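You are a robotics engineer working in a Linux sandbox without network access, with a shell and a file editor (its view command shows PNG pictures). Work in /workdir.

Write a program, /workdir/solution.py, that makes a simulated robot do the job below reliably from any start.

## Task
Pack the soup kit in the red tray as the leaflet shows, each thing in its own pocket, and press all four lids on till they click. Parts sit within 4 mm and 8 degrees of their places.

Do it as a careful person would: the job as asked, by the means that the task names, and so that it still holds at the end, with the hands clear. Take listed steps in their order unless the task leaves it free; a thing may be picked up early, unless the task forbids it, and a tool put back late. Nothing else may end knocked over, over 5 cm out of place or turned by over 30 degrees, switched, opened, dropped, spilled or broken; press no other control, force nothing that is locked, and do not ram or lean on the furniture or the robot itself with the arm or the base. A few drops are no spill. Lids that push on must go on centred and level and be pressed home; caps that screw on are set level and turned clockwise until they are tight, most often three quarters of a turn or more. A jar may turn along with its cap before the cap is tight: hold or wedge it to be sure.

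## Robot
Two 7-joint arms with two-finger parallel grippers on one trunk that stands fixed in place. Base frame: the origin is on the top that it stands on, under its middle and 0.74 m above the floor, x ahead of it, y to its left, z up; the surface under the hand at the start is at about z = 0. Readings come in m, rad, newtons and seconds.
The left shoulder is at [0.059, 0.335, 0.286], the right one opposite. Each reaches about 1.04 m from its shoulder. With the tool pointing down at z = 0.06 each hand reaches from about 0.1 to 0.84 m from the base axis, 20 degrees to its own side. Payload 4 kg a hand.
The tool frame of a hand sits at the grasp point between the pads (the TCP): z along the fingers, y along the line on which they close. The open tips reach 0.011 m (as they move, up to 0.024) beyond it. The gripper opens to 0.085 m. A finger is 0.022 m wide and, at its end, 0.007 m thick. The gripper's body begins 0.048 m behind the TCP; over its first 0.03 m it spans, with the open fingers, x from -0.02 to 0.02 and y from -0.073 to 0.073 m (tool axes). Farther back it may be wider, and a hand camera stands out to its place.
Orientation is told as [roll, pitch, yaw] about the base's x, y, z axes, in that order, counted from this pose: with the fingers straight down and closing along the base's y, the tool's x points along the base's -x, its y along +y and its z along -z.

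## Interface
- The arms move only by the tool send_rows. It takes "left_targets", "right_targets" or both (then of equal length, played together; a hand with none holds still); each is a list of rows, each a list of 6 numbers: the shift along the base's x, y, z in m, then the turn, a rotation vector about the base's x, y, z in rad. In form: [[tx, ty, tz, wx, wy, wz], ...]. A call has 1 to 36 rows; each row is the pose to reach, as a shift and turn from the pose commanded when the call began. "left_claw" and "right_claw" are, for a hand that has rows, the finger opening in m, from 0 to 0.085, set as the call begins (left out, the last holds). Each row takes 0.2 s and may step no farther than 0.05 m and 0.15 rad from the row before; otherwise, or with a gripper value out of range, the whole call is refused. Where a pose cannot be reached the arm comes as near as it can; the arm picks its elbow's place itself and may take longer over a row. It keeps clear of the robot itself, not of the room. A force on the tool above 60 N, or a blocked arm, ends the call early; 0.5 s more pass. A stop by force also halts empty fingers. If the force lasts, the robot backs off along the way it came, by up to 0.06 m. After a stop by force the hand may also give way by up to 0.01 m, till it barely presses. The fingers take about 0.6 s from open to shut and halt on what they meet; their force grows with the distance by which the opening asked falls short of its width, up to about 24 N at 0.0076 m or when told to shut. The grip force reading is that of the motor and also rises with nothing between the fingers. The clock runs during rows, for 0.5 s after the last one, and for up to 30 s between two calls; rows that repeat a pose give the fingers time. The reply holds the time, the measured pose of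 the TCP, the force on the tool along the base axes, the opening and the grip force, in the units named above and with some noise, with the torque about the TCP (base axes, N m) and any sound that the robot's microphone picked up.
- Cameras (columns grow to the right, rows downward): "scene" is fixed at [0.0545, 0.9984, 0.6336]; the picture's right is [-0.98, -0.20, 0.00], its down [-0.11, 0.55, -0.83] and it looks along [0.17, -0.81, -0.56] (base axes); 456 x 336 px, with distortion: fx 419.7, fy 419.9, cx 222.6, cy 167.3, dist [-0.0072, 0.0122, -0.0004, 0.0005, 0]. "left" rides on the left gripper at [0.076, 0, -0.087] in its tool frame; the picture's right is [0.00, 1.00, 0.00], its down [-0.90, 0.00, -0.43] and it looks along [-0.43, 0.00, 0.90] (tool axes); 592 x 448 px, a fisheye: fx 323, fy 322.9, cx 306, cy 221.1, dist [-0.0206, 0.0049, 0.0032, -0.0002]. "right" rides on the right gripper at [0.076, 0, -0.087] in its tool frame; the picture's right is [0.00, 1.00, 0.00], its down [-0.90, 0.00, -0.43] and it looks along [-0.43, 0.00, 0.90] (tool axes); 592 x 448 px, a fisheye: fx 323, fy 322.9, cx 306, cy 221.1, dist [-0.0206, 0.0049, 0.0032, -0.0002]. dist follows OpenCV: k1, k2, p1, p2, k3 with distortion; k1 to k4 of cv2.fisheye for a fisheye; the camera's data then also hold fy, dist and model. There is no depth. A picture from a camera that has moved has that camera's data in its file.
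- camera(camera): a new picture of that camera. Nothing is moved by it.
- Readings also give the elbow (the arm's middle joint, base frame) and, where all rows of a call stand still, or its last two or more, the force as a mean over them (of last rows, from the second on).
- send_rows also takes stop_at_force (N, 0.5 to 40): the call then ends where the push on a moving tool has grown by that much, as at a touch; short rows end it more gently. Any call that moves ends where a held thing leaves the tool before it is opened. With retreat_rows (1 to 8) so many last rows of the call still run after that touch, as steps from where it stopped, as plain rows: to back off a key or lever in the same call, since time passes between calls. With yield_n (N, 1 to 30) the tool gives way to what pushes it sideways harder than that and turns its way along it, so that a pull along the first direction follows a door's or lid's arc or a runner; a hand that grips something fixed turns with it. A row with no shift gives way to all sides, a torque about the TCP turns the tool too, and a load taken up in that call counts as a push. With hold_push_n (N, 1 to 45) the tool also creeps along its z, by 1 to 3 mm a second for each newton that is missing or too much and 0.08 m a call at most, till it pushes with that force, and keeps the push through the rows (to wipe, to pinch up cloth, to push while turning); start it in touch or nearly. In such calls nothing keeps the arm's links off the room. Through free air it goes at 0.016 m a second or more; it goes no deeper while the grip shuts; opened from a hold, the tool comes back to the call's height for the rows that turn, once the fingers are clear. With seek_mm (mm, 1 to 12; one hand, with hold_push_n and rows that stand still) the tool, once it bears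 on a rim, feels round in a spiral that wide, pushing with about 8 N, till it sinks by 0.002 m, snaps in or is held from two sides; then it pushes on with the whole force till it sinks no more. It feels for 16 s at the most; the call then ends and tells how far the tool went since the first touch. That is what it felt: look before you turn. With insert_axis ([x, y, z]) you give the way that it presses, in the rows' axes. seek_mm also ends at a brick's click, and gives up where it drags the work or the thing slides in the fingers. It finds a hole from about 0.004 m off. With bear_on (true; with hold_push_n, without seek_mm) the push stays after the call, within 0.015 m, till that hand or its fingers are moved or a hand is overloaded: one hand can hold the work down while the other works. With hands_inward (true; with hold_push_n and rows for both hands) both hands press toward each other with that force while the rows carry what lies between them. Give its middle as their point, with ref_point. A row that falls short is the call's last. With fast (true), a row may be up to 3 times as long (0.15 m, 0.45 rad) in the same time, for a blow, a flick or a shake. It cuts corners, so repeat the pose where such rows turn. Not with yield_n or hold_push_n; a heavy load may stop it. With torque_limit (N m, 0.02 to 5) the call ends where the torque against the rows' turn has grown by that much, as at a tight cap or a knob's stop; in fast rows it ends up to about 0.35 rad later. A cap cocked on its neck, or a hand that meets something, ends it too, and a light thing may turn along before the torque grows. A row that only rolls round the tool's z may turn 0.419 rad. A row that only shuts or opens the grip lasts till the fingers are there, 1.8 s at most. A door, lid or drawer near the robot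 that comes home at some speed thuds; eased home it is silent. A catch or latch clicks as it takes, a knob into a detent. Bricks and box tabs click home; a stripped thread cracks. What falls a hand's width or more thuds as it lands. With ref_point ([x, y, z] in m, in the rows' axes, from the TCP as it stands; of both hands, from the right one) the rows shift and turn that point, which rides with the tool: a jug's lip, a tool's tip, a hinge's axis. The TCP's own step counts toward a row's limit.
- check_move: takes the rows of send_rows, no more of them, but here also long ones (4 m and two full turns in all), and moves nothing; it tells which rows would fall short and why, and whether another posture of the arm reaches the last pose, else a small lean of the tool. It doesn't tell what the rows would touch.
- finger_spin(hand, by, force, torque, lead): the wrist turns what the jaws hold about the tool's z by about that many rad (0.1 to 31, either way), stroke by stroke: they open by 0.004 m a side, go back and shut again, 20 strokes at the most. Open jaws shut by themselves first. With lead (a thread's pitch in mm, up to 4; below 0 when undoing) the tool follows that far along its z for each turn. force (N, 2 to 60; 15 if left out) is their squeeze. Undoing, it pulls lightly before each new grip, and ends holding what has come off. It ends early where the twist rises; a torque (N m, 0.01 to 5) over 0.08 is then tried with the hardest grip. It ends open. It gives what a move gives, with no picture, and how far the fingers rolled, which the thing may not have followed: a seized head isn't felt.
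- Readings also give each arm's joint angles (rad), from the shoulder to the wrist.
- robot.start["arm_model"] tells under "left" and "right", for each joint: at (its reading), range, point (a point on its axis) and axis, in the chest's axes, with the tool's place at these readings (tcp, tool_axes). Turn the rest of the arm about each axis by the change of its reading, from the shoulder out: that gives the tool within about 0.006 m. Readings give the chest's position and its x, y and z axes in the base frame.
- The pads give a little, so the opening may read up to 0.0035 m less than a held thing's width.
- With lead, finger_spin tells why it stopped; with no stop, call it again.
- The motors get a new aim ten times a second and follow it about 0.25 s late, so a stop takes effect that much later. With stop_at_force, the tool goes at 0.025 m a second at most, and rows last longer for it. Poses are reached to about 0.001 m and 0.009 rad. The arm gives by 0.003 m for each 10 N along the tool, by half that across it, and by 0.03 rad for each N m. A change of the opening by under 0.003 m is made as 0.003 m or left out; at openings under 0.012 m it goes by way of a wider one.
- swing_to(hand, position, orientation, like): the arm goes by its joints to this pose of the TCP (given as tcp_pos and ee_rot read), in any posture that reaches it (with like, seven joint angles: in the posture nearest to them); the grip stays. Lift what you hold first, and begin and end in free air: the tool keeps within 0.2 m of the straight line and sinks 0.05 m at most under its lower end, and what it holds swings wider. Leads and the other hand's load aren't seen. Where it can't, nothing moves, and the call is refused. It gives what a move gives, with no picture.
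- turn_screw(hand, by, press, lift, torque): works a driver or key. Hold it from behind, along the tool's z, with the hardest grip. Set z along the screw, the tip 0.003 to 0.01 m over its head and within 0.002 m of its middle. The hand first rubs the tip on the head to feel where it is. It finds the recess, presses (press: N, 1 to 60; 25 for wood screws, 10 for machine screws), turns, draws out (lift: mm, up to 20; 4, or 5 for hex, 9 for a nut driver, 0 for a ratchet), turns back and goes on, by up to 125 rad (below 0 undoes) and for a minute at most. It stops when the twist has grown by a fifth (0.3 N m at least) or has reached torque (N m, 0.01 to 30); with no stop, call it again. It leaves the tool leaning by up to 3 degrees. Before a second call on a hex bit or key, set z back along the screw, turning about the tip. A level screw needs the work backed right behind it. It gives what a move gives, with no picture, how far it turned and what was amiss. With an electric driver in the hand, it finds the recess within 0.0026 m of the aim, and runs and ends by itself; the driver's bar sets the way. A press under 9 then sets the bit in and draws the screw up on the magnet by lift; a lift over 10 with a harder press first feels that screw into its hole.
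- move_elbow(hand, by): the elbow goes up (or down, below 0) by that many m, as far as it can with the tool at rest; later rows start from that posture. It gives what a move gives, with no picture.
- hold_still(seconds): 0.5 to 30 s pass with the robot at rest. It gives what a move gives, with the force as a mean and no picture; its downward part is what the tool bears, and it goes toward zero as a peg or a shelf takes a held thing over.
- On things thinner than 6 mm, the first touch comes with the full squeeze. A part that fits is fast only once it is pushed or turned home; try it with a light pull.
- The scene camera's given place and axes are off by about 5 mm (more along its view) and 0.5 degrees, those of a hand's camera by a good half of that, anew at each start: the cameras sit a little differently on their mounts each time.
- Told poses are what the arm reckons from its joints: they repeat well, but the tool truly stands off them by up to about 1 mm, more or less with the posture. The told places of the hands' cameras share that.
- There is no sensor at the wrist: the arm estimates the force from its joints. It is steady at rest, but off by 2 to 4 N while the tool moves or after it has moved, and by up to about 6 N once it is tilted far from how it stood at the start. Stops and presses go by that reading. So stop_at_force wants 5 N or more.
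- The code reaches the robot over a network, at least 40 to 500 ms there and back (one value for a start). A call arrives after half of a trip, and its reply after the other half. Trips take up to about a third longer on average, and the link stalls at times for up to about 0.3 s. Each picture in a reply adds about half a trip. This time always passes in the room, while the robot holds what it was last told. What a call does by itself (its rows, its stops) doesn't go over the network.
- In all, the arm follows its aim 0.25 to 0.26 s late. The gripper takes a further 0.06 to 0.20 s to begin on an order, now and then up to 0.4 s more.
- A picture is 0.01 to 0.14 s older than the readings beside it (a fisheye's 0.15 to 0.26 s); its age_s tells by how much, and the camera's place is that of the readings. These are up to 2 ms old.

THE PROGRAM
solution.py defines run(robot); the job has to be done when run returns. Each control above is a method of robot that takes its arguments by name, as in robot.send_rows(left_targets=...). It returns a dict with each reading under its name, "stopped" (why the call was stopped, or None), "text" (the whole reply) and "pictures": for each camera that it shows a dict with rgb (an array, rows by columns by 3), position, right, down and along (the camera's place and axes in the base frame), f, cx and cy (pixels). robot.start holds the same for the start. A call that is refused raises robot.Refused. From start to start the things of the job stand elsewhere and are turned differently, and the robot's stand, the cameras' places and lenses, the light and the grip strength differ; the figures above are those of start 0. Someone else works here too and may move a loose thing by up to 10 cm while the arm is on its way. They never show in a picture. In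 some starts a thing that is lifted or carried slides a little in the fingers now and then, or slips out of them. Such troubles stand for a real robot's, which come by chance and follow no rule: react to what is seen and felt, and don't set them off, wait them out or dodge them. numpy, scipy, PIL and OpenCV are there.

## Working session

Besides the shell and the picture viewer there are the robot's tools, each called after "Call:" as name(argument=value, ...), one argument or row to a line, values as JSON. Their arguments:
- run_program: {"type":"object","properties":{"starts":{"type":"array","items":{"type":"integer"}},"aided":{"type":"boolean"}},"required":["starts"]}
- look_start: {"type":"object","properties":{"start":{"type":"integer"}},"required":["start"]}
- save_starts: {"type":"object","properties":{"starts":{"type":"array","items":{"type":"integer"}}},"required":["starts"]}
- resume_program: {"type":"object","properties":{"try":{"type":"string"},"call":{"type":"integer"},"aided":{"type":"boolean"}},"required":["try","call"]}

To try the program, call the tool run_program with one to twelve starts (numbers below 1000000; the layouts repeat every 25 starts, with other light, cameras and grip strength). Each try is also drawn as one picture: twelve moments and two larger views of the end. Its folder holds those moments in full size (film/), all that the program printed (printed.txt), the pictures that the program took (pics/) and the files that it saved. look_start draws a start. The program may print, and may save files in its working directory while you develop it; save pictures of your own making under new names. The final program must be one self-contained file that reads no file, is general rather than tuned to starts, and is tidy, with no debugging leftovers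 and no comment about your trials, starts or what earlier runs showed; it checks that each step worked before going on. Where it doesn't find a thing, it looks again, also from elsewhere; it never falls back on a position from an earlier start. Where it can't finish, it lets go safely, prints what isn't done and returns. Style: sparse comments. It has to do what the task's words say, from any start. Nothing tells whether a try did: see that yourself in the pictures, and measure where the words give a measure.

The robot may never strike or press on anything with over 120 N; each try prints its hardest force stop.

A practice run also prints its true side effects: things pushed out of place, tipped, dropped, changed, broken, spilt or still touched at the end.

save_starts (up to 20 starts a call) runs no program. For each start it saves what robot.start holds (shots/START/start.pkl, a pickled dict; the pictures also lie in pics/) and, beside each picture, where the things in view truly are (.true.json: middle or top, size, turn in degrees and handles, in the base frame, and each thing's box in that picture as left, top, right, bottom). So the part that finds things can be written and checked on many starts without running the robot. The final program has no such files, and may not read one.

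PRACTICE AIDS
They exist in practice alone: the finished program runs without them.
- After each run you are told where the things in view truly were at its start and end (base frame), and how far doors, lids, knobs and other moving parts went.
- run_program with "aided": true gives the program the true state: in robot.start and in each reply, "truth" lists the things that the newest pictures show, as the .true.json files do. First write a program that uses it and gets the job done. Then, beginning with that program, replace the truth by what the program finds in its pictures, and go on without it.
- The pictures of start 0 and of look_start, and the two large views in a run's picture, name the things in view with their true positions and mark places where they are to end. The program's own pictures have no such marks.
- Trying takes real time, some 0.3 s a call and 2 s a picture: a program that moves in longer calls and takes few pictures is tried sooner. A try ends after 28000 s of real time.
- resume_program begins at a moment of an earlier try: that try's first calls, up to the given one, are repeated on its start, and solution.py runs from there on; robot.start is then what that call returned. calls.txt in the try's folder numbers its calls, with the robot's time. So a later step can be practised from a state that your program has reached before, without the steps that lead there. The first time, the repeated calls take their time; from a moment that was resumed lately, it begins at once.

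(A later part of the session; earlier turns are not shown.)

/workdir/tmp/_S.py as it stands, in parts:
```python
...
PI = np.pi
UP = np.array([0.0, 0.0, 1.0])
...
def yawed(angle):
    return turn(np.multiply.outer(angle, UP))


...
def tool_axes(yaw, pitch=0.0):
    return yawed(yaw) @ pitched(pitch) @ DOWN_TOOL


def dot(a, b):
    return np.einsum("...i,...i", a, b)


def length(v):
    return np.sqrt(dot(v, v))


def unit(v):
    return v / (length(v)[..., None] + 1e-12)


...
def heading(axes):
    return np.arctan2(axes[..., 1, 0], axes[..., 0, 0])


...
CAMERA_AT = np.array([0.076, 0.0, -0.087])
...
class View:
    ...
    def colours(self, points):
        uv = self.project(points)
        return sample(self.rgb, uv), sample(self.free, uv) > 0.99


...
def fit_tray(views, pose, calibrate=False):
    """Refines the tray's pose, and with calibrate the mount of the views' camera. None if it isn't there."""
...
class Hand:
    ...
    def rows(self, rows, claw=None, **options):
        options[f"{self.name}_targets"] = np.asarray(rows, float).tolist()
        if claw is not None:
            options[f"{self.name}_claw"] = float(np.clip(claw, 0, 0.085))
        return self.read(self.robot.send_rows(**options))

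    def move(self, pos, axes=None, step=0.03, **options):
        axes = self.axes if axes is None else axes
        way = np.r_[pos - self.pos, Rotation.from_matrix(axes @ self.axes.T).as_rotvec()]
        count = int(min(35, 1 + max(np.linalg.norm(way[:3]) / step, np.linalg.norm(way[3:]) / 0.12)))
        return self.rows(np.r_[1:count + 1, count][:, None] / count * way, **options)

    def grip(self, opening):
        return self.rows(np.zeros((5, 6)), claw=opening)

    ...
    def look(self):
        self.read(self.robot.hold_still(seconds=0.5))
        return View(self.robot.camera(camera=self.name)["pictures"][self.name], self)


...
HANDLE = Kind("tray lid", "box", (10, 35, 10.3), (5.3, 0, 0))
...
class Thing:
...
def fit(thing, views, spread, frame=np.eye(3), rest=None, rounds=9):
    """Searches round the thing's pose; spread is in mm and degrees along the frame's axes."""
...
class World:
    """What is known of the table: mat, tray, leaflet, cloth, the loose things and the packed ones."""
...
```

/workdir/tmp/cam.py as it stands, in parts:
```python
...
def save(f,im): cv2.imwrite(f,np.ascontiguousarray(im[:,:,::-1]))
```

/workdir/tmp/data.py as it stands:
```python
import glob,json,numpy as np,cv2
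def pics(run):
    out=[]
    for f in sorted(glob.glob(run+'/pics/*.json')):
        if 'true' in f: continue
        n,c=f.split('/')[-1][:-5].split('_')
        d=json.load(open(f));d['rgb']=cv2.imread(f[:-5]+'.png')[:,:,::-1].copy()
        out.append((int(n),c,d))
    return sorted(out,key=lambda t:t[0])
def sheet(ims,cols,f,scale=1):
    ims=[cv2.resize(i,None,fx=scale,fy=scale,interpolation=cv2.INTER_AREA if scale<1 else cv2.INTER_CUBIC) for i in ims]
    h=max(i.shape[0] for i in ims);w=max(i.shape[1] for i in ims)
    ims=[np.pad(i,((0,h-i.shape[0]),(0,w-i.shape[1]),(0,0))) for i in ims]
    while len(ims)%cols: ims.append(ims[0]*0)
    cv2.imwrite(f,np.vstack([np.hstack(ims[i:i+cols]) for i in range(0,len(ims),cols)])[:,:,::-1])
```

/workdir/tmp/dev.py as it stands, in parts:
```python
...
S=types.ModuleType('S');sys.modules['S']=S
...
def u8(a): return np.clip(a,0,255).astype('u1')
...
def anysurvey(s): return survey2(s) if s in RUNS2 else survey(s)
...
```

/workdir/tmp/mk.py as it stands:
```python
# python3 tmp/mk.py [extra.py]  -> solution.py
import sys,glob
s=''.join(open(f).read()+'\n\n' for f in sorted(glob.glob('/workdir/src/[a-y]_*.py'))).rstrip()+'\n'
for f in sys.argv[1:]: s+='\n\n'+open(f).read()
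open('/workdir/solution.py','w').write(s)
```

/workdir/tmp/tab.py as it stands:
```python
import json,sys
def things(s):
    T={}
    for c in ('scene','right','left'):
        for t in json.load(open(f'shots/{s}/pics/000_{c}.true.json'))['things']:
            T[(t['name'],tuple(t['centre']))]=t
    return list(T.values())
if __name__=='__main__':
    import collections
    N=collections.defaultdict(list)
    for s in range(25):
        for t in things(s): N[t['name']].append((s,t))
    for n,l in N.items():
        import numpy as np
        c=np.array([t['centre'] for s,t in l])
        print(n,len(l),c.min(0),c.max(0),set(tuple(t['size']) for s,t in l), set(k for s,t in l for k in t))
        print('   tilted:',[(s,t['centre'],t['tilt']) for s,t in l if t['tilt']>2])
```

View /workdir/runs/017_start0/film.png

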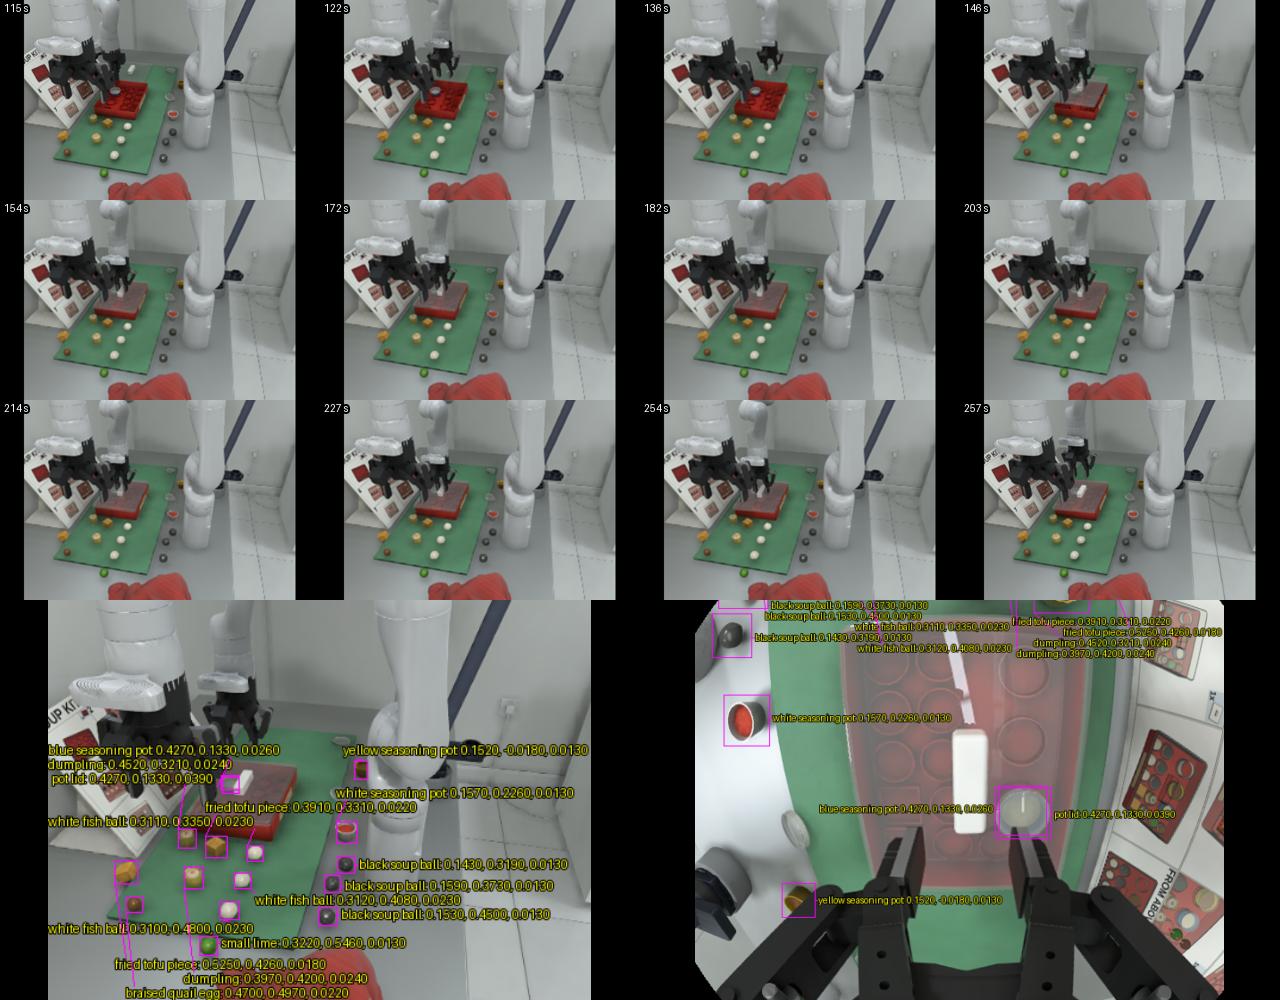

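```bash
cd /workdir && ls runs/017_start0/pics | tail -20; tail -40 runs/017_start0/calls.txt | cut -c1-250
```

```text
108_right.json
108_right.png
114_right.json
114_right.png
117_right.json
117_right.png
121_right.json
121_right.png
133_right.json
133_right.png
137_right.json
137_right.png
221_right.json
221_right.png
235_right.json
235_right.png
160 207.0 s send_rows
161 208.0 s send_rows
162 208.9 s send_rows
163 209.9 s send_rows
164 212.1 s send_rows
165 213.1 s send_rows
166 214.1 s send_rows
167 215.0 s send_rows
168 216.0 s send_rows
169 218.2 s send_rows
170 219.1 s send_rows
171 220.1 s send_rows
172 221.1 s send_rows
173 222.1 s send_rows
174 223.0 s send_rows
175 224.0 s send_rows
176 225.0 s send_rows
177 227.2 s send_rows
178 228.1 s send_rows
179 229.1 s send_rows
180 230.1 s send_rows
181 231.1 s send_rows
182 232.0 s send_rows
183 233.0 s send_rows
184 234.0 s send_rows
185 236.2 s send_rows
186 237.2 s hold_still
187 237.3 s camera
188 239.2 s send_rows
189 240.9 s send_rows
190 242.7 s send_rows
191 244.5 s send_rows
192 246.2 s send_rows
193 248.0 s send_rows
194 249.8 s send_rows
195 251.6 s send_rows
196 254.5 s send_rows
197 256.0 s send_rows
198 257.1 s hold_still
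199 257.2 s camera
```

```bash
cd /workdir && python3 -c "
from PIL import Image
ims=[Image.open(f'runs/017_start0/pics/{n}_right.png') for n in (121,133,221,235)]
W=Image.new('RGB',(592*2,448*2))
for i,m in enumerate(ims): W.paste(m,((i%2)*592,(i//2)*448))
W.save('tmp/v.png')"; cat tmp/dev.py
```

```text
import sys,glob,types,numpy as np,cv2
sys.path.insert(0,'/workdir/tmp')
from data import pics,sheet
from tab import things as truth
def source(): return ''.join(open(f).read()+'\n\n' for f in sorted(glob.glob('/workdir/src/[a-y]_*.py'))).rstrip()+'\n'
S=types.ModuleType('S');sys.modules['S']=S
open('/workdir/tmp/_S.py','w').write(source())
exec(compile(source(),'/workdir/tmp/_S.py','exec'),S.__dict__)
CAMAX=np.array([[0,1,0],[-0.9028,0,-0.43],[-0.43,0,0.9028]])
class FakeHand:
    def __init__(s,n): s.name=n;s.mount=np.zeros(7);s.gain=np.ones(3);s.opening=0.085
    def view(s,d,opening=0.085):
        A=np.array([d['right'],d['down'],d['along']]);s.axes=A.T@CAMAX;s.pos=np.array(d['position'])-s.axes@S.CAMERA_AT;s.opening=opening
        return S.View(d,s)
RUNS={int(r.split('start')[1]):r for r in glob.glob('/workdir/runs/00[78]_start*')}
def survey(s):
    H={n:FakeHand(n) for n in ('left','right')}
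    V=[H[c].view(d) for n,c,d in pics(RUNS[s]) if n]
    t0=S.find_tray(V)
    T=[]
    for n,idx in (('right',(2,3,4,5,6)),('left',(10,11,12,13))):
        T.append(S.fit_tray([V[i] for i in idx],t0,True))
    for v in V: v.mount(v.hand.mount)
    return V,H,t0,T
def u8(a): return np.clip(a,0,255).astype('u1')
def top(a): return np.ascontiguousarray(a[::-1,::-1])
RUNS2={int(r.split('start')[1]):r for r in glob.glob('/workdir/runs/015_start*')}
def views(run):
    H={n:FakeHand(n) for n in ('left','right')}
    return [H[c].view(d) for n,c,d in pics(run) if n],H
KN={'black soup ball':'BLACK_BALL','white fish ball':'WHITE_BALL','small lime':'LIME','braised quail egg':'EGG','fried tofu piece':'TOFU','dumpling':'DUMPLING','white seasoning pot':'WHITE_POT','yellow seasoning pot':'YELLOW_POT','blue seasoning pot':'BLUE_POT','pot lid':'POT_LID'}
KN={k:getattr(S,v) for k,v in KN.items()}
np.set_printoptions(precision=2,suppress=True,linewidth=200)
def survey2(s):
    V,H=views(RUNS2[s]);t0=S.find_tray(V[:7])
    T=[S.fit_tray([V[i] for i in idx],t0,True) for idx in (range(7,15),range(15,23))]
    for v in V: v.mount(v.hand.mount)
    return V,H,t0,T
def anysurvey(s): return survey2(s) if s in RUNS2 else survey(s)
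def draw(im,proj,th,col=(255,255,0),eye=None):
    p,t,w=S.outline(th.kind,th.pos[None],th.axes[None],th.pos+S.UP*5 if eye is None else eye)
    for u in proj(p[0][w[0]>0]): cv2.circle(im,tuple(np.round(u).astype(int)),0,col,-1)
def topview(V,things,f=2,G=None):
    G=G or S.Grid((0.02,-0.42),(0.65,0.68),0.002/f)
    rgb,seen=G.mosaic(V,0.02);im=top(u8(rgb))
    pr=lambda p:(np.array(im.shape[:2])-1-(p[...,:2]-G.lo)/G.step)[...,::-1]
    for t in things:
        draw(im,pr,t);cv2.putText(im,'%s %.2f %d'%(''.join(w[:2] for w in t.kind.name.split()),t.score,np.degrees(t.tilt)),tuple((pr(t.pos)+[-30,-25]).astype(int)),0,.4,(0,0,255))
    return im
```

View /workdir/tmp/v.png

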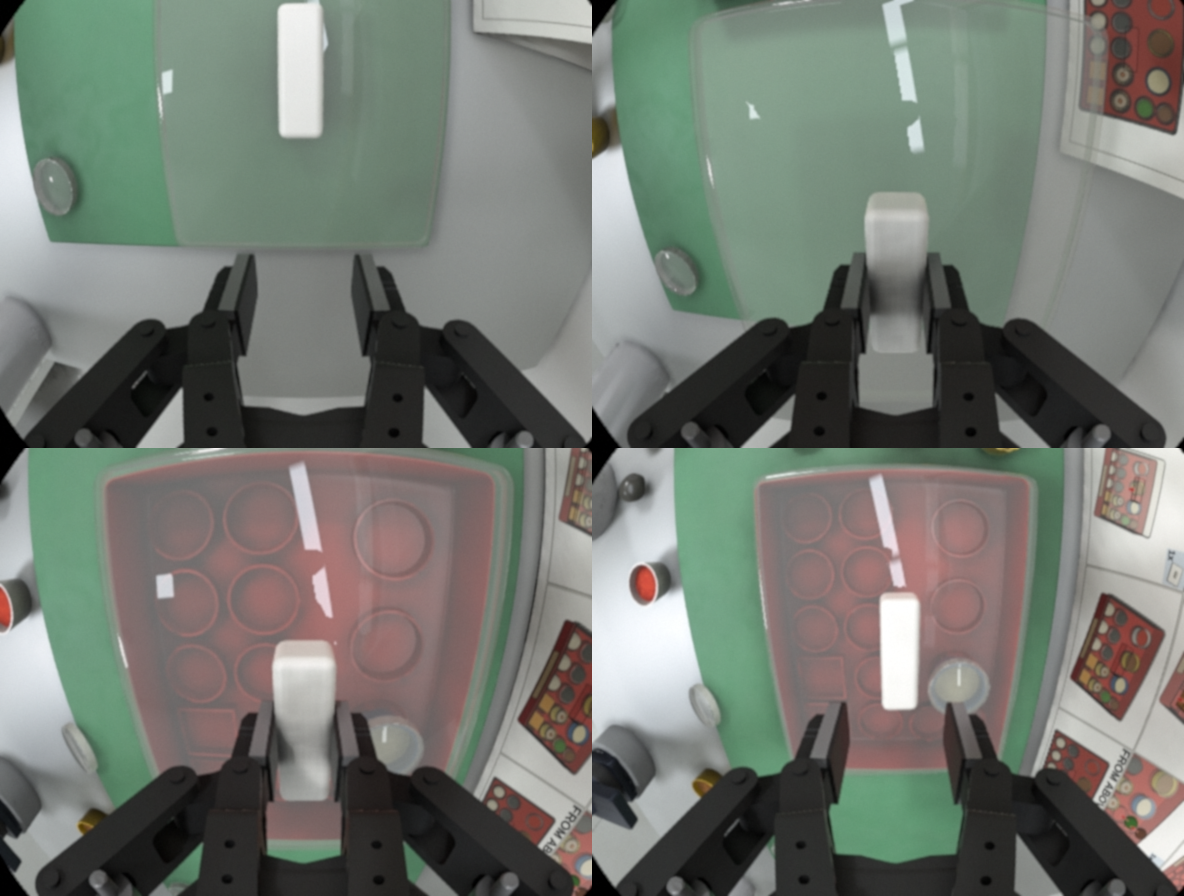

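```bash
cd /workdir && cat > tmp/e5.py <<'EOF'
def run(robot):
    R,L=Hand(robot,'right'),Hand(robot,'left')
    M=tool_axes(-PI/2)
    R.grip(0.0);print(R.opening)
    R.move(np.r_[.381,.172,.112],M)
    r=R.rows(np.arange(1,12)[:,None]*[0,0,-.002,0,0,0],stop_at_force=6);print(R.pos,R.force,r['stopped'],r.get('heard'))
    for f in (10,16,22,26,30,34,38,42,45):
        r=R.rows(np.zeros((6,6)),hold_push_n=f);print(f,(R.pos*1000).round(1),R.force,r.get('heard'))
    print(r['text'])
    R.move(R.pos+UP*0.01)
    r=R.rows(np.arange(1,12)[:,None]*[0,0,-.002,0,0,0],stop_at_force=6);print(R.pos,R.force,r['stopped'],r.get('heard'))
    R.move(R.pos+UP*0.1);R.grip(0.06);R.look()
EOF
python3 tmp/mk.py tmp/e5.py
```

```text
(no output)
```

Call:
resume_program(
  try="runs/017_start0",
  call=199,
)

```text
start 0: the program ran to its end; ended at 286 s after 18 calls; force stops 0; side effects: none; picture: runs/018_start0/film.png
truly, at the start (base frame, m): black soup ball middle [0.153, 0.45, 0.013], turned -70.0 degrees; black soup ball middle [0.159, 0.373, 0.013], turned 104.0 degrees; black soup ball middle [0.143, 0.319, 0.013], turned 178.0 degrees; white fish ball middle [0.311, 0.335, 0.023], turned -89.0 degrees; white fish ball middle [0.312, 0.408, 0.023], turned -78.0 degrees; white fish ball middle [0.31, 0.479, 0.023], turned -83.0 degrees; fried tofu piece middle [0.391, 0.331, 0.022], turned -115.0 degrees; fried tofu piece middle [0.524, 0.426, 0.018], turned 16.0 degrees; dumpling middle [0.452, 0.321, 0.024], turned 116.0 degrees; dumpling middle [0.397, 0.42, 0.024], turned 89.0 degrees; small lime middle [0.322, 0.546, 0.013], turned -177.0 degrees; braised quail egg middle [0.47, 0.497, 0.022], turned 121.0 degrees; white seasoning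 pot middle [0.157, 0.226, 0.013], turned 31.0 degrees; yellow seasoning pot middle [0.152, -0.018, 0.013], turned -40.0 degrees; blue seasoning pot middle [0.253, 0.19, 0.023], turned -120.0 degrees; pot lid middle [0.282, -0.042, 0.015], turned -69.0 degrees
truly, at the end (base frame, m): black soup ball middle [0.153, 0.45, 0.013], turned -70.0 degrees; black soup ball middle [0.159, 0.373, 0.013], turned 104.0 degrees; black soup ball middle [0.143, 0.319, 0.013], turned 178.0 degrees; white fish ball middle [0.311, 0.335, 0.023], turned -89.0 degrees; white fish ball middle [0.312, 0.408, 0.023], turned -78.0 degrees; white fish ball middle [0.31, 0.48, 0.023], turned -83.0 degrees; fried tofu piece middle [0.391, 0.331, 0.022], turned -115.0 degrees; fried tofu piece middle [0.525, 0.426, 0.018], turned 14.0 degrees; dumpling middle [0.452, 0.321, 0.024], turned 116.0 degrees; dumpling middle [0.397, 0.42, 0.024], turned 89.0 degrees; small lime middle [0.322, 0.546, 0.013], turned -177.0 degrees; braised quail egg middle [0.47, 0.497, 0.022], turned 121.0 degrees; white seasoning pot middle [0.157, 0.226, 0.013], turned 31.0 degrees; yellow seasoning pot middle [0.152, -0.018, 0.013], turned -40.0 degrees; blue seasoning pot middle [0.43, 0.139, 0.026], turned -121.0 degrees; pot lid middle [0.43, 0.139, 0.039], turned -64.0 degrees
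0.0
[0.3811 0.1721 0.1044] [-0.2  0.1  1. ] stopped in row 7 (right hand): the force on the tool changed by as much as was asked; the commanded pose now lies on the row's line, as far along as the tool got None
10 [381.6 172.9 104. ] [-1.  -1.1  9.2] None
16 [381.9 173.3 103.8] [-2.  -3.  15.2] None
22 [382.2 173.9 104. ] [-2.2 -4.9 22.3] None
26 [382.6 174.7 103.8] [-3.  -4.8 26.4] None
30 [382.9 175.3 103.9] [-2.5 -4.1 28.9] None
34 [383.5 175.7 103.7] [-3.2 -5.6 33.3] None
38 [383.9 176.2 103.5] [-3.  -5.4 38.4] None
42 [384.6 177.  103.6] [-3.7 -6.8 42.8] None
45 [385.  177.8 103.5] [-2.8 -5.5 44.9] None
t: 278.4
left_tcp_pos: [0.3301, 0.5499, 0.3004]
left_ee_rot: [0.002, 0.0, -1.569]
left_force: [-0.5, 0.2, -1.6]
left_mean force: [-0.44, 0.18, -1.69]
left_torque: [0.17, -0.02, 0.26]
left_opening: 0.0851
left_finger_force: 0.0
left_joint angles: [-0.621, 0.113, 0.075, 1.763, -0.01, 1.267, -0.874]
left_elbow: [0.0961, 0.362, 0.7041]
right_tcp_pos: [0.385, 0.1778, 0.1035]
right_ee_rot: [0.016, 0.016, -1.574]
right_force: [-2.8, -5.5, 44.9]
right_mean force: [-3.09, -5.79, 44.2]
right_torque: [-0.28, 0.09, 0.14]
right_opening: 0.0
right_finger_force: 14.1
right_joint angles: [0.841, 0.892, -0.335, 1.19, 0.3, 1.087, 0.374]
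right_elbow: [0.282, -0.0911, 0.552]
right joints allow a turn about the tool's z of: [4.189, -3.142]
chest position: [0.0001, -0.0, 0.2858]
chest axes: [[1.0, 0.0, 0.0006], [0.0, 1.0, 0.0003], [-0.0006, -0.0003, 1.0]]
[0.385  0.1777 0.1043] [-0.1 -1.1  1.9] stopped in row 3 (right hand): the force on the tool changed by as much as was asked; the commanded pose now lies on the row's line, as far along as the tool got None
```

```bash
cd /workdir && cat > tmp/e5.py <<'EOF'
def run(robot):
    R,L=Hand(robot,'right'),Hand(robot,'left')
    M=tool_axes(-PI/2)
    R.grip(0.04)
    R.move(np.r_[.381,.172,.088],M);R.grip(0);print(R.pos,R.force)
    for i in range(6):
        r=R.move(R.pos+UP*0.003);print(R.pos,R.force,r.get('heard'))
    R.look();robot.camera(camera='scene');L.look()
    r=R.move(R.pos-UP*0.03,step=0.002,stop_at_force=6);print(R.pos,R.force,r.get('heard'))
    R.grip(0.04)
    R.move(R.pos+UP*0.1);R.grip(0.06);R.look()
EOF
python3 tmp/mk.py tmp/e5.py
```

```text
(no output)
```

Call:
resume_program(
  try="runs/017_start0",
  call=199,
)

```text
start 0: the program ran to its end; ended at 280 s after 20 calls; force stops 0; side effects: none; picture: runs/019_start0/film.png
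truly, at the start (base frame, m): black soup ball middle [0.153, 0.45, 0.013], turned -70.0 degrees; black soup ball middle [0.159, 0.373, 0.013], turned 104.0 degrees; black soup ball middle [0.143, 0.319, 0.013], turned 178.0 degrees; white fish ball middle [0.311, 0.335, 0.023], turned -89.0 degrees; white fish ball middle [0.312, 0.408, 0.023], turned -78.0 degrees; white fish ball middle [0.31, 0.479, 0.023], turned -83.0 degrees; fried tofu piece middle [0.391, 0.331, 0.022], turned -115.0 degrees; fried tofu piece middle [0.524, 0.426, 0.018], turned 16.0 degrees; dumpling middle [0.452, 0.321, 0.024], turned 116.0 degrees; dumpling middle [0.397, 0.42, 0.024], turned 89.0 degrees; small lime middle [0.322, 0.546, 0.013], turned -177.0 degrees; braised quail egg middle [0.47, 0.497, 0.022], turned 121.0 degrees; white seasoning pot middle [0.157, 0.226, 0.013], turned 31.0 degrees; yellow seasoning pot middle [0.152, -0.018, 0.013], turned -40.0 degrees; blue seasoning pot middle [0.253, 0.19, 0.023], turned -120.0 degrees; pot lid middle [0.282, -0.042, 0.015], turned -69.0 degrees
truly, at the end (base frame, m): black soup ball middle [0.153, 0.45, 0.013], turned -70.0 degrees; black soup ball middle [0.159, 0.373, 0.013], turned 104.0 degrees; black soup ball middle [0.143, 0.319, 0.013], turned 178.0 degrees; white fish ball middle [0.311, 0.335, 0.023], turned -89.0 degrees; white fish ball middle [0.312, 0.408, 0.023], turned -78.0 degrees; white fish ball middle [0.31, 0.48, 0.023], turned -83.0 degrees; fried tofu piece middle [0.391, 0.331, 0.022], turned -115.0 degrees; fried tofu piece middle [0.525, 0.426, 0.018], turned 14.0 degrees; dumpling middle [0.452, 0.321, 0.024], turned 116.0 degrees; dumpling middle [0.397, 0.42, 0.024], turned 89.0 degrees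; small lime middle [0.322, 0.546, 0.013], turned -177.0 degrees; braised quail egg middle [0.47, 0.497, 0.022], turned 121.0 degrees; white seasoning pot middle [0.157, 0.226, 0.013], turned 31.0 degrees; yellow seasoning pot middle [0.152, -0.018, 0.013], turned -40.0 degrees; blue seasoning pot middle [0.427, 0.134, 0.026], turned -120.0 degrees; pot lid middle [0.427, 0.134, 0.039], turned -64.0 degrees
[0.3803 0.1717 0.0877] [-0.2  0.2  0.2]
[0.3811 0.1728 0.0909] [-1.8  0.  -2.3] None
[0.3808 0.1725 0.0939] [-0.9  1.3 -2.1] None
[0.381  0.1725 0.0967] [-0.7 -0.5 -1.7] None
[0.3809 0.1721 0.0998] [-0.3  1.6 -1.3] None
[0.3808 0.1721 0.1027] [-0.9  2.1 -1.9] None
[0.3807 0.1719 0.1057] [-1.6  1.3 -1.8] None
[0.3807 0.1725 0.0883] [-0.9  1.7  2.3] None
```

```bash
cd /workdir && ls runs/019_start0/pics/ | tail -8; python3 -c "
from PIL import Image
import glob
f=sorted(glob.glob('runs/019_start0/pics/*.png'))[-4:]
print(f)
ims=[Image.open(n) for n in f]
W=Image.new('RGB',(592*2,448*2))
for i,m in enumerate(ims): W.paste(m,((i%2)*592,(i//2)*448))
W.save('tmp/v.png')"
```

```text
248_right.json
248_right.png
249_scene.json
249_scene.png
251_left.json
251_left.png
257_right.json
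257_right.png
['runs/019_start0/pics/248_right.png', 'runs/019_start0/pics/249_scene.png', 'runs/019_start0/pics/251_left.png', 'runs/019_start0/pics/257_right.png']
```

View /workdir/tmp/v.png

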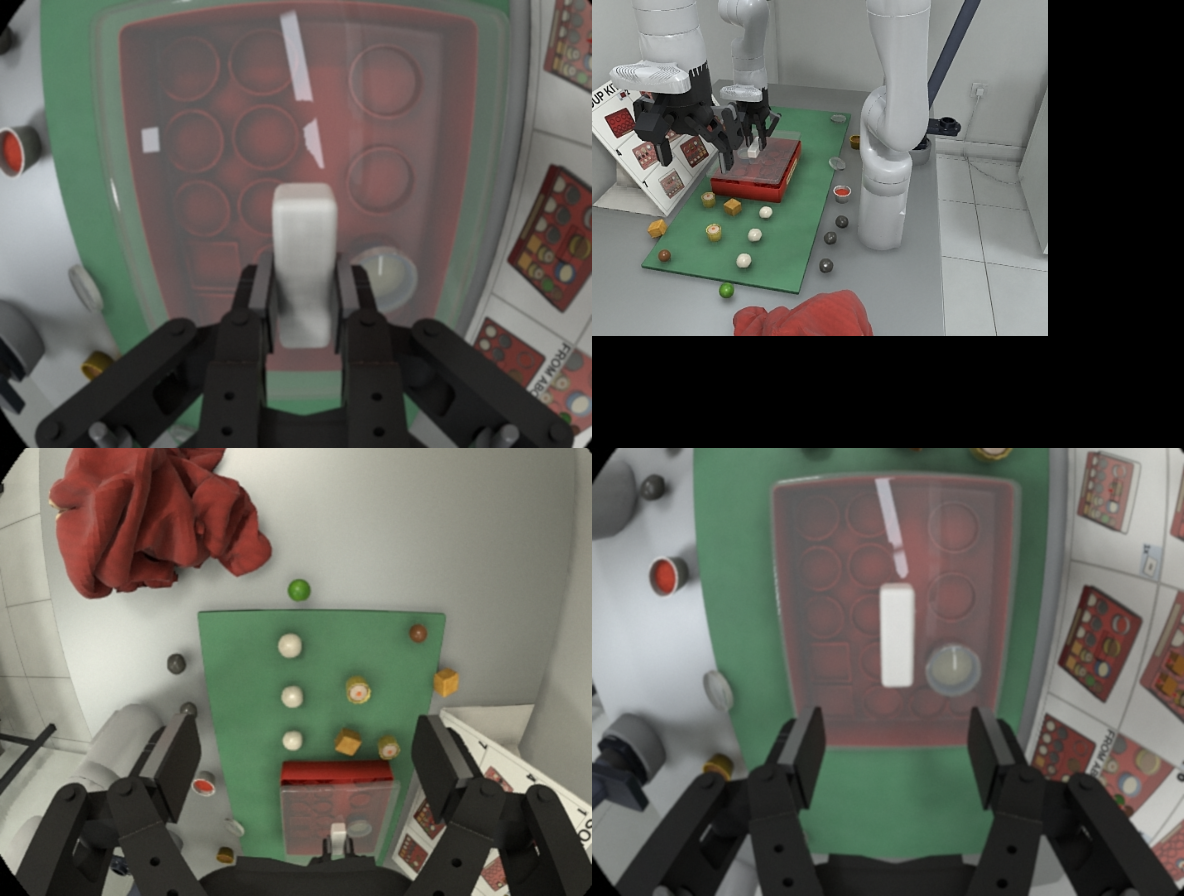

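```bash
cd /workdir && cat > tmp/a.py <<'EOF'
from dev import *
V,H,t0,T=anysurvey(27)
W=S.World(V,T[0])
L=W.leaflet
u,v=np.meshgrid(np.arange(0.215,-0.215,-0.0004),np.arange(0.15,-0.15,-0.0004))
P=L.pos+v[...,None]*L.axes[:,0]+u[...,None]*L.axes[:,1]
tot=0;w=1e-9
for x in V:
    rgb,free=x.colours(P); r=x.pos-P; ww=free*(np.clip(S.dot(S.unit(r),L.axes[:,2]),0,1)/S.length(r))**10
    tot=tot+rgb*ww[...,None];w=w+ww
cv2.imwrite('tmp/v.png',u8(tot/w[...,None])[...,::-1])
EOF
python3 tmp/a.py
cat > tmp/e2.py <<'EOF'
def run(robot):
    R,L=Hand(robot,'right'),Hand(robot,'left')
    R.mount=np.array([.00118,.00087,-.00213,-.00079,.00038,.0017,-.07])
    M=tool_axes(-PI/2)
    def top(xy,z=0.2):
        R.move(np.r_[xy,z]-M@CAMERA_AT,M);return R.look()
    def reach(p,M,tol=0.0004):
        for i in range(6):
            R.move(p,M,step=0.01)
            if length((R.pos-p)[:2])<tol and abs(heading(R.axes@M.T))<0.003: break
    def touch(xy,z,name,up=0.13):
        R.move(R.pos*[1,1,0]+UP*up,M);R.move(np.r_[xy,up],M);R.move(np.r_[xy,z+.024+.008],M)
        r=R.rows(np.arange(1,12)[:,None]*[0,0,-.002,0,0,0],stop_at_force=6);print(name,round(R.pos[2]*1000-24,1),R.force,r.get('heard'))
    R.move(R.pos+UP*0.1);R.grip(0.04)
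    tray=np.array([.381,.172,0]);V=[top(tray[:2]+[0,.03],.22),top(tray[:2]+[0,.08],.24)]
    tray=fit_tray(V,tray);print(tray)
    h=Thing(HANDLE,np.array([.422,-.088,.0314]),np.eye(3))
    h=fit(h,[top(h.pos[:2])],(4,4,0,0,0,2));print(h.pos,heading(h.axes),h.score)
    R.grip(0)
    touch(h.pos[:2],.045,'handle');touch(h.pos[:2]+[-.05,0],.025,'plate');touch(h.pos[:2]+[-.11,0.0],.01,'mat')
    touch(tray[:2]+[-.084,0],.051,'rim')
    R.move(R.pos+UP*0.05);R.grip(0.04)
    G=yawed(heading(h.axes))@M
    R.move(np.r_[h.pos[:2],.1],G);reach(np.r_[h.pos[:2],.05],G);R.grip(0);z0=R.pos[2];off=(R.pos-h.pos)[1];print(R.pos,R.opening)
    R.move(R.pos+UP*0.065,step=.015)
    G=yawed(tray[2])@M
    R.move(np.r_[tray[:2],z0+0.065],G)
    p=np.r_[tray[:2]+np.array([-.7,-.4])/1000+[0,off],z0+0.044];reach(p,G)
    r=R.rows(np.arange(1,12)[:,None]*[0,0,-.002,0,0,0],stop_at_force=6);print((R.pos[2]-z0)*1000,R.force,r.get('heard'))
    R.look();R.grip(0.04);R.move(R.pos+UP*0.1);R.look();R.grip(0)
    touch(tray[:2],.08,'handle')
    for d in [(1,1),(1,-1),(-1,-1),(-1,1)]: touch(tray[:2]+np.array(d)*[.07,.095],.06,d)
    R.move(R.pos*[1,1,0]+UP*0.13);R.look()
EOF
python3 tmp/mk.py tmp/e2.py
```

```text
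(no output)
```

View /workdir/tmp/v.png

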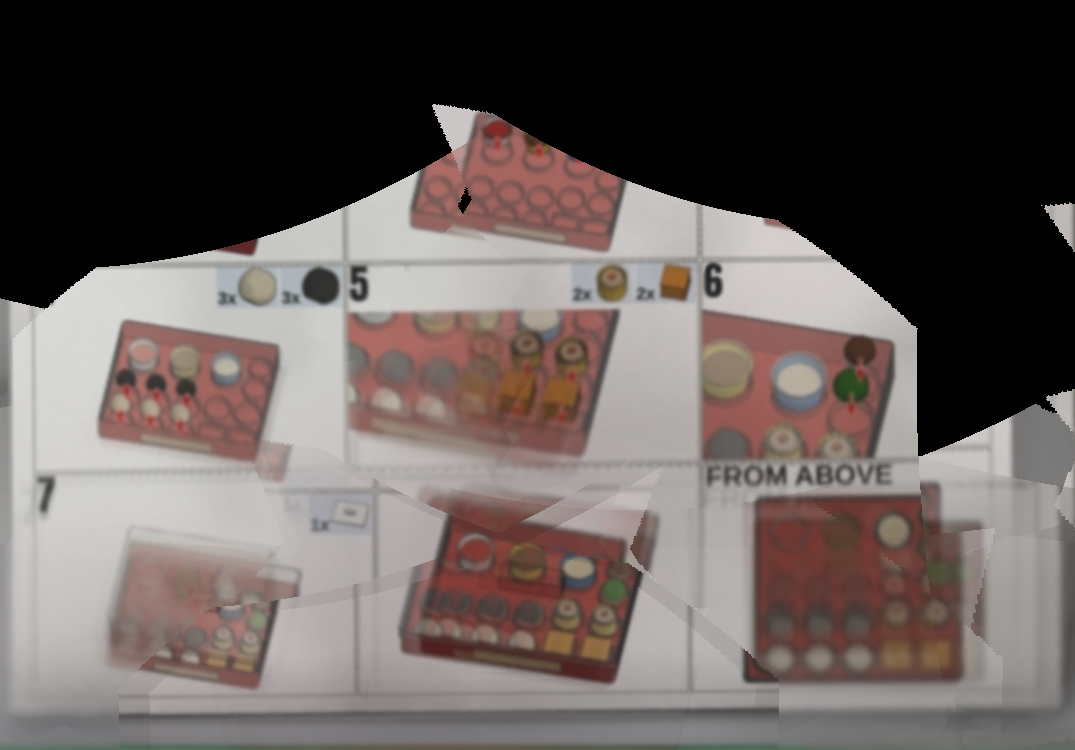

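Call:
resume_program(
  try="runs/010_start0",
  call=86,
)

```text
start 0: the program ran to its end; ended at 224 s after 74 calls; force stops 0; side effects: none; picture: runs/020_start0/film.png
truly, at the start (base frame, m): black soup ball middle [0.153, 0.45, 0.013], turned -70.0 degrees; black soup ball middle [0.159, 0.373, 0.013], turned 104.0 degrees; black soup ball middle [0.143, 0.319, 0.013], turned 178.0 degrees; white fish ball middle [0.311, 0.335, 0.023], turned -89.0 degrees; white fish ball middle [0.312, 0.408, 0.023], turned -78.0 degrees; white fish ball middle [0.31, 0.479, 0.023], turned -83.0 degrees; fried tofu piece middle [0.391, 0.331, 0.022], turned -115.0 degrees; fried tofu piece middle [0.524, 0.426, 0.018], turned 16.0 degrees; dumpling middle [0.452, 0.321, 0.024], turned 116.0 degrees; dumpling middle [0.397, 0.42, 0.024], turned 89.0 degrees; small lime middle [0.322, 0.546, 0.013], turned -177.0 degrees; braised quail egg middle [0.47, 0.497, 0.022], turned 121.0 degrees; white seasoning pot middle [0.157, 0.226, 0.013], turned 31.0 degrees; yellow seasoning pot middle [0.152, -0.018, 0.013], turned -40.0 degrees; blue seasoning pot middle [0.253, 0.19, 0.023], turned -120.0 degrees; pot lid middle [0.282, -0.042, 0.015], turned -69.0 degrees
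truly, at the end (base frame, m): black soup ball middle [0.153, 0.45, 0.013], turned -70.0 degrees; black soup ball middle [0.159, 0.373, 0.013], turned 104.0 degrees; black soup ball middle [0.143, 0.319, 0.013], turned 178.0 degrees; white fish ball middle [0.311, 0.335, 0.023], turned -89.0 degrees; white fish ball middle [0.312, 0.408, 0.023], turned -78.0 degrees; white fish ball middle [0.31, 0.479, 0.023], turned -83.0 degrees; fried tofu piece middle [0.391, 0.331, 0.022], turned -115.0 degrees; fried tofu piece middle [0.524, 0.426, 0.018], turned 15.0 degrees; dumpling middle [0.452, 0.321, 0.024], turned 116.0 degrees; dumpling middle [0.397, 0.42, 0.024], turned 89.0 degrees; small lime middle [0.322, 0.546, 0.013], turned -177.0 degrees; braised quail egg middle [0.47, 0.497, 0.022], turned 121.0 degrees; white seasoning pot middle [0.157, 0.226, 0.013], turned 31.0 degrees; yellow seasoning pot middle [0.152, -0.018, 0.013], turned -40.0 degrees; blue seasoning pot middle [0.43, 0.131, 0.026], turned -121.0 degrees; pot lid middle [0.429, 0.131, 0.039], turned -65.0 degrees
[0.38102155 0.17253605 0.00089932]
[ 0.41907907 -0.08214656  0.0314    ] 0.008738101846819505 0.6874244606475696
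handle 42.4 [-0.1 -1.9  2.3] None
plate 20.6 [0.3 1.2 0.8] None
mat 9.7 [-0.5  2.   0.8] None
rim 50.6 [-1.9  1.6  3.9] None
[ 0.4194 -0.0821  0.0497] 0.022
34.39999999999999 [0.4 0.9 2.3] None
handle 76.9 [-0.4  0.5  3.3] None
(1, 1) 54.9 [-0.7  0.5  1.8] None
(1, -1) 55.3 [-0.7  0.8  0.4] None
(-1, -1) 55.1 [-1.1  1.3  1.7] None
(-1, 1) 55.0 [1.8 0.2 1.2] None
```

```bash
cd /workdir && tail -2 runs/020_start0/calls.txt; cat > tmp/e5.py <<'EOF'
def run(robot):
    R,L=Hand(robot,'right'),Hand(robot,'left')
    M=tool_axes(-PI/2)
    R.move(np.r_[.381,.172,.13],M)
    R.move(np.r_[.381,.172,.108],M)
    for f in (6,10,14,18,22,26,30,35,40):
        r=R.rows(np.arange(1,14)[:,None]*[0,0,-.002,0,0,0],stop_at_force=f);print(f,(R.pos*1000).round(1),R.force,r.get('heard'))
        h=r.get('heard')
        r=R.move(np.r_[.381,.172,.106],M);print('   ',r.get('heard'))
        if h: break
    r=R.rows(np.arange(1,14)[:,None]*[0,0,-.002,0,0,0],stop_at_force=6);print(f,(R.pos*1000).round(1),R.force,r.get('heard'))
    R.move(R.pos+UP*0.1);R.grip(0.06);R.look()
EOF
python3 tmp/mk.py tmp/e5.py
```

```text
159 224.1 s hold_still
160 224.2 s camera
```

Call:
resume_program(
  try="runs/020_start0",
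  call=160,
)

```text
start 0: the program ran to its end; ended at 266 s after 25 calls; force stops 1, the hardest at 61 N; side effects: none; picture: runs/021_start0/film.png
truly, at the start (base frame, m): black soup ball middle [0.153, 0.45, 0.013], turned -70.0 degrees; black soup ball middle [0.159, 0.373, 0.013], turned 104.0 degrees; black soup ball middle [0.143, 0.319, 0.013], turned 178.0 degrees; white fish ball middle [0.311, 0.335, 0.023], turned -89.0 degrees; white fish ball middle [0.312, 0.408, 0.023], turned -78.0 degrees; white fish ball middle [0.31, 0.479, 0.023], turned -83.0 degrees; fried tofu piece middle [0.391, 0.331, 0.022], turned -115.0 degrees; fried tofu piece middle [0.524, 0.426, 0.018], turned 16.0 degrees; dumpling middle [0.452, 0.321, 0.024], turned 116.0 degrees; dumpling middle [0.397, 0.42, 0.024], turned 89.0 degrees; small lime middle [0.322, 0.546, 0.013], turned -177.0 degrees; braised quail egg middle [0.47, 0.497, 0.022], turned 121.0 degrees; white seasoning pot middle [0.157, 0.226, 0.013], turned 31.0 degrees; yellow seasoning pot middle [0.152, -0.018, 0.013], turned -40.0 degrees; blue seasoning pot middle [0.253, 0.19, 0.023], turned -120.0 degrees; pot lid middle [0.282, -0.042, 0.015], turned -69.0 degrees
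truly, at the end (base frame, m): black soup ball middle [0.153, 0.45, 0.013], turned -70.0 degrees; black soup ball middle [0.159, 0.373, 0.013], turned 104.0 degrees; black soup ball middle [0.143, 0.319, 0.013], turned 178.0 degrees; white fish ball middle [0.311, 0.335, 0.023], turned -89.0 degrees; white fish ball middle [0.312, 0.408, 0.023], turned -78.0 degrees; white fish ball middle [0.31, 0.479, 0.023], turned -83.0 degrees; fried tofu piece middle [0.391, 0.331, 0.022], turned -115.0 degrees; fried tofu piece middle [0.525, 0.426, 0.018], turned 14.0 degrees; dumpling middle [0.452, 0.321, 0.024], turned 116.0 degrees; dumpling middle [0.397, 0.42, 0.024], turned 89.0 degrees; small lime middle [0.322, 0.546, 0.013], turned -177.0 degrees; braised quail egg middle [0.47, 0.497, 0.022], turned 121.0 degrees; white seasoning pot middle [0.157, 0.226, 0.013], turned 31.0 degrees; yellow seasoning pot middle [0.152, -0.018, 0.013], turned -40.0 degrees; blue seasoning pot middle [0.436, 0.142, 0.026], turned -121.0 degrees; pot lid middle [0.436, 0.142, 0.039], turned -65.0 degrees
6 [381.1 172.  101.1] [-1.5  0.5  1.2] None
    None
10 [381.8 172.7 101.2] [-0.9 -1.2  1.4] None
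    None
14 [379.9 171.7 101.2] [0.8 0.7 1.1] None
    None
18 [381.6 172.6 101.2] [-0.1  0.9  1. ] None
    None
22 [381.1 171.7 101.3] [-0.8  0.4  2.9] None
    None
26 [380.5 172.1 101.1] [-0.8  1.3  2.3] None
    None
30 [381.1 172.  101.1] [ 0.  -0.9  2.2] None
    None
35 [382.5 174.4 100.7] [-5.1 -4.9 30.7] None
    None
40 [383.  175.4 101.2] [-2.  -0.7  2.7] None
    None
40 [381.2 171.7 101.1] [0.2 0.8 0.1] None
```

```bash
cd /workdir && tail -2 runs/021_start0/calls.txt; cat > tmp/e5.py <<'EOF'
def run(robot):
    R,L=Hand(robot,'right'),Hand(robot,'left')
    M=tool_axes(-PI/2)
    R.grip(0.05)
    R.move(np.r_[.385,.18,.088],M);R.grip(0);print(R.pos,R.force)
    for i in range(6):
        r=R.move(R.pos+UP*0.003);print(R.pos,R.force,r.get('heard'))
    R.look();robot.camera(camera='scene');L.look()
    r=R.move(R.pos-UP*0.03,step=0.002,stop_at_force=6);print(R.pos,R.force,r.get('heard'),r.keys())
    R.grip(0.04)
    R.move(R.pos+UP*0.1);R.grip(0.06);R.look()
EOF
python3 tmp/mk.py tmp/e5.py
```

```text
184 265.9 s hold_still
185 266.0 s camera
```

Call:
resume_program(
  try="runs/021_start0",
  call=185,
)

```text
start 0: the program ran to its end; ended at 289 s after 20 calls; force stops 1, the hardest at 61 N; side effects: none; picture: runs/022_start0/film.png
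truly, at the start (base frame, m): black soup ball middle [0.153, 0.45, 0.013], turned -70.0 degrees; black soup ball middle [0.159, 0.373, 0.013], turned 104.0 degrees; black soup ball middle [0.143, 0.319, 0.013], turned 178.0 degrees; white fish ball middle [0.311, 0.335, 0.023], turned -89.0 degrees; white fish ball middle [0.312, 0.408, 0.023], turned -78.0 degrees; white fish ball middle [0.31, 0.479, 0.023], turned -83.0 degrees; fried tofu piece middle [0.391, 0.331, 0.022], turned -115.0 degrees; fried tofu piece middle [0.524, 0.426, 0.018], turned 16.0 degrees; dumpling middle [0.452, 0.321, 0.024], turned 116.0 degrees; dumpling middle [0.397, 0.42, 0.024], turned 89.0 degrees; small lime middle [0.322, 0.546, 0.013], turned -177.0 degrees; braised quail egg middle [0.47, 0.497, 0.022], turned 121.0 degrees; white seasoning pot middle [0.157, 0.226, 0.013], turned 31.0 degrees; yellow seasoning pot middle [0.152, -0.018, 0.013], turned -40.0 degrees; blue seasoning pot middle [0.253, 0.19, 0.023], turned -120.0 degrees; pot lid middle [0.282, -0.042, 0.015], turned -69.0 degrees
truly, at the end (base frame, m): black soup ball middle [0.153, 0.45, 0.013], turned -70.0 degrees; black soup ball middle [0.159, 0.373, 0.013], turned 104.0 degrees; black soup ball middle [0.143, 0.319, 0.013], turned 178.0 degrees; white fish ball middle [0.311, 0.335, 0.023], turned -89.0 degrees; white fish ball middle [0.312, 0.408, 0.023], turned -78.0 degrees; white fish ball middle [0.31, 0.479, 0.023], turned -83.0 degrees; fried tofu piece middle [0.391, 0.331, 0.022], turned -115.0 degrees; fried tofu piece middle [0.525, 0.426, 0.018], turned 14.0 degrees; dumpling middle [0.452, 0.321, 0.024], turned 116.0 degrees; dumpling middle [0.397, 0.42, 0.024], turned 89.0 degrees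; small lime middle [0.322, 0.546, 0.013], turned -177.0 degrees; braised quail egg middle [0.47, 0.497, 0.022], turned 121.0 degrees; white seasoning pot middle [0.157, 0.226, 0.013], turned 31.0 degrees; yellow seasoning pot middle [0.152, -0.018, 0.013], turned -40.0 degrees; blue seasoning pot middle [0.434, 0.143, 0.026], turned -120.0 degrees; pot lid middle [0.434, 0.143, 0.039], turned -64.0 degrees
[0.3859 0.1797 0.0874] [-1.   1.4 -0.8]
[0.3859 0.1798 0.09  ] [-1.3 -0.7 -3.4] None
[0.3855 0.1796 0.0936] [-0.7  0.9 -2.3] None
[0.3856 0.1796 0.0966] [-0.7  1.3 -2.4] None
[0.3857 0.1792 0.1   ] [-0.1  0.3 -3.8] None
[0.3856 0.1794 0.1029] [-0.2 -0.4 -2.3] None
[0.3857 0.1795 0.1062] [-1.1  0.6 -2.5] None
[0.3859 0.1801 0.0873] [0.9 1.1 2.7] None dict_keys(['stopped', 'text', 't', 'left_tcp_pos', 'left_ee_rot', 'left_force', 'left_torque', 'left_opening', 'left_finger_force', 'left_joint angles', 'left_elbow', 'right_tcp_pos', 'right_ee_rot', 'right_force', 'right_torque', 'right_opening', 'right_finger_force', 'right_joint angles', 'right_elbow', "right joints allow a turn about the tool's z of", 'chest position', 'chest axes', 'stops so far', 'stopped in row 12 (right hand)', 'pictures'])
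```

```bash
cd /workdir && cat > tmp/last.py <<'EOF'
import sys,glob
from PIL import Image
run=sorted(glob.glob('runs/*_start*'))[-1] if len(sys.argv)<2 else sys.argv[1]
f=sorted(glob.glob(run+'/pics/*.png'),key=lambda p:int(p.split('/')[-1].split('_')[0]))
f=f[-4:] if len(sys.argv)<3 else [p for p in f if p.split('/')[-1].split('_')[0].lstrip('0') in sys.argv[2:]]
print(f)
W=Image.new('RGB',(592*2,448*((len(f)+1)//2)))
for i,m in enumerate(f): W.paste(Image.open(m),((i%2)*592,(i//2)*448))
W.save('tmp/v.png')
EOF
python3 tmp/last.py
```

```text
['runs/022_start0/pics/235_right.png', 'runs/022_start0/pics/236_scene.png', 'runs/022_start0/pics/238_left.png', 'runs/022_start0/pics/244_right.png']
```

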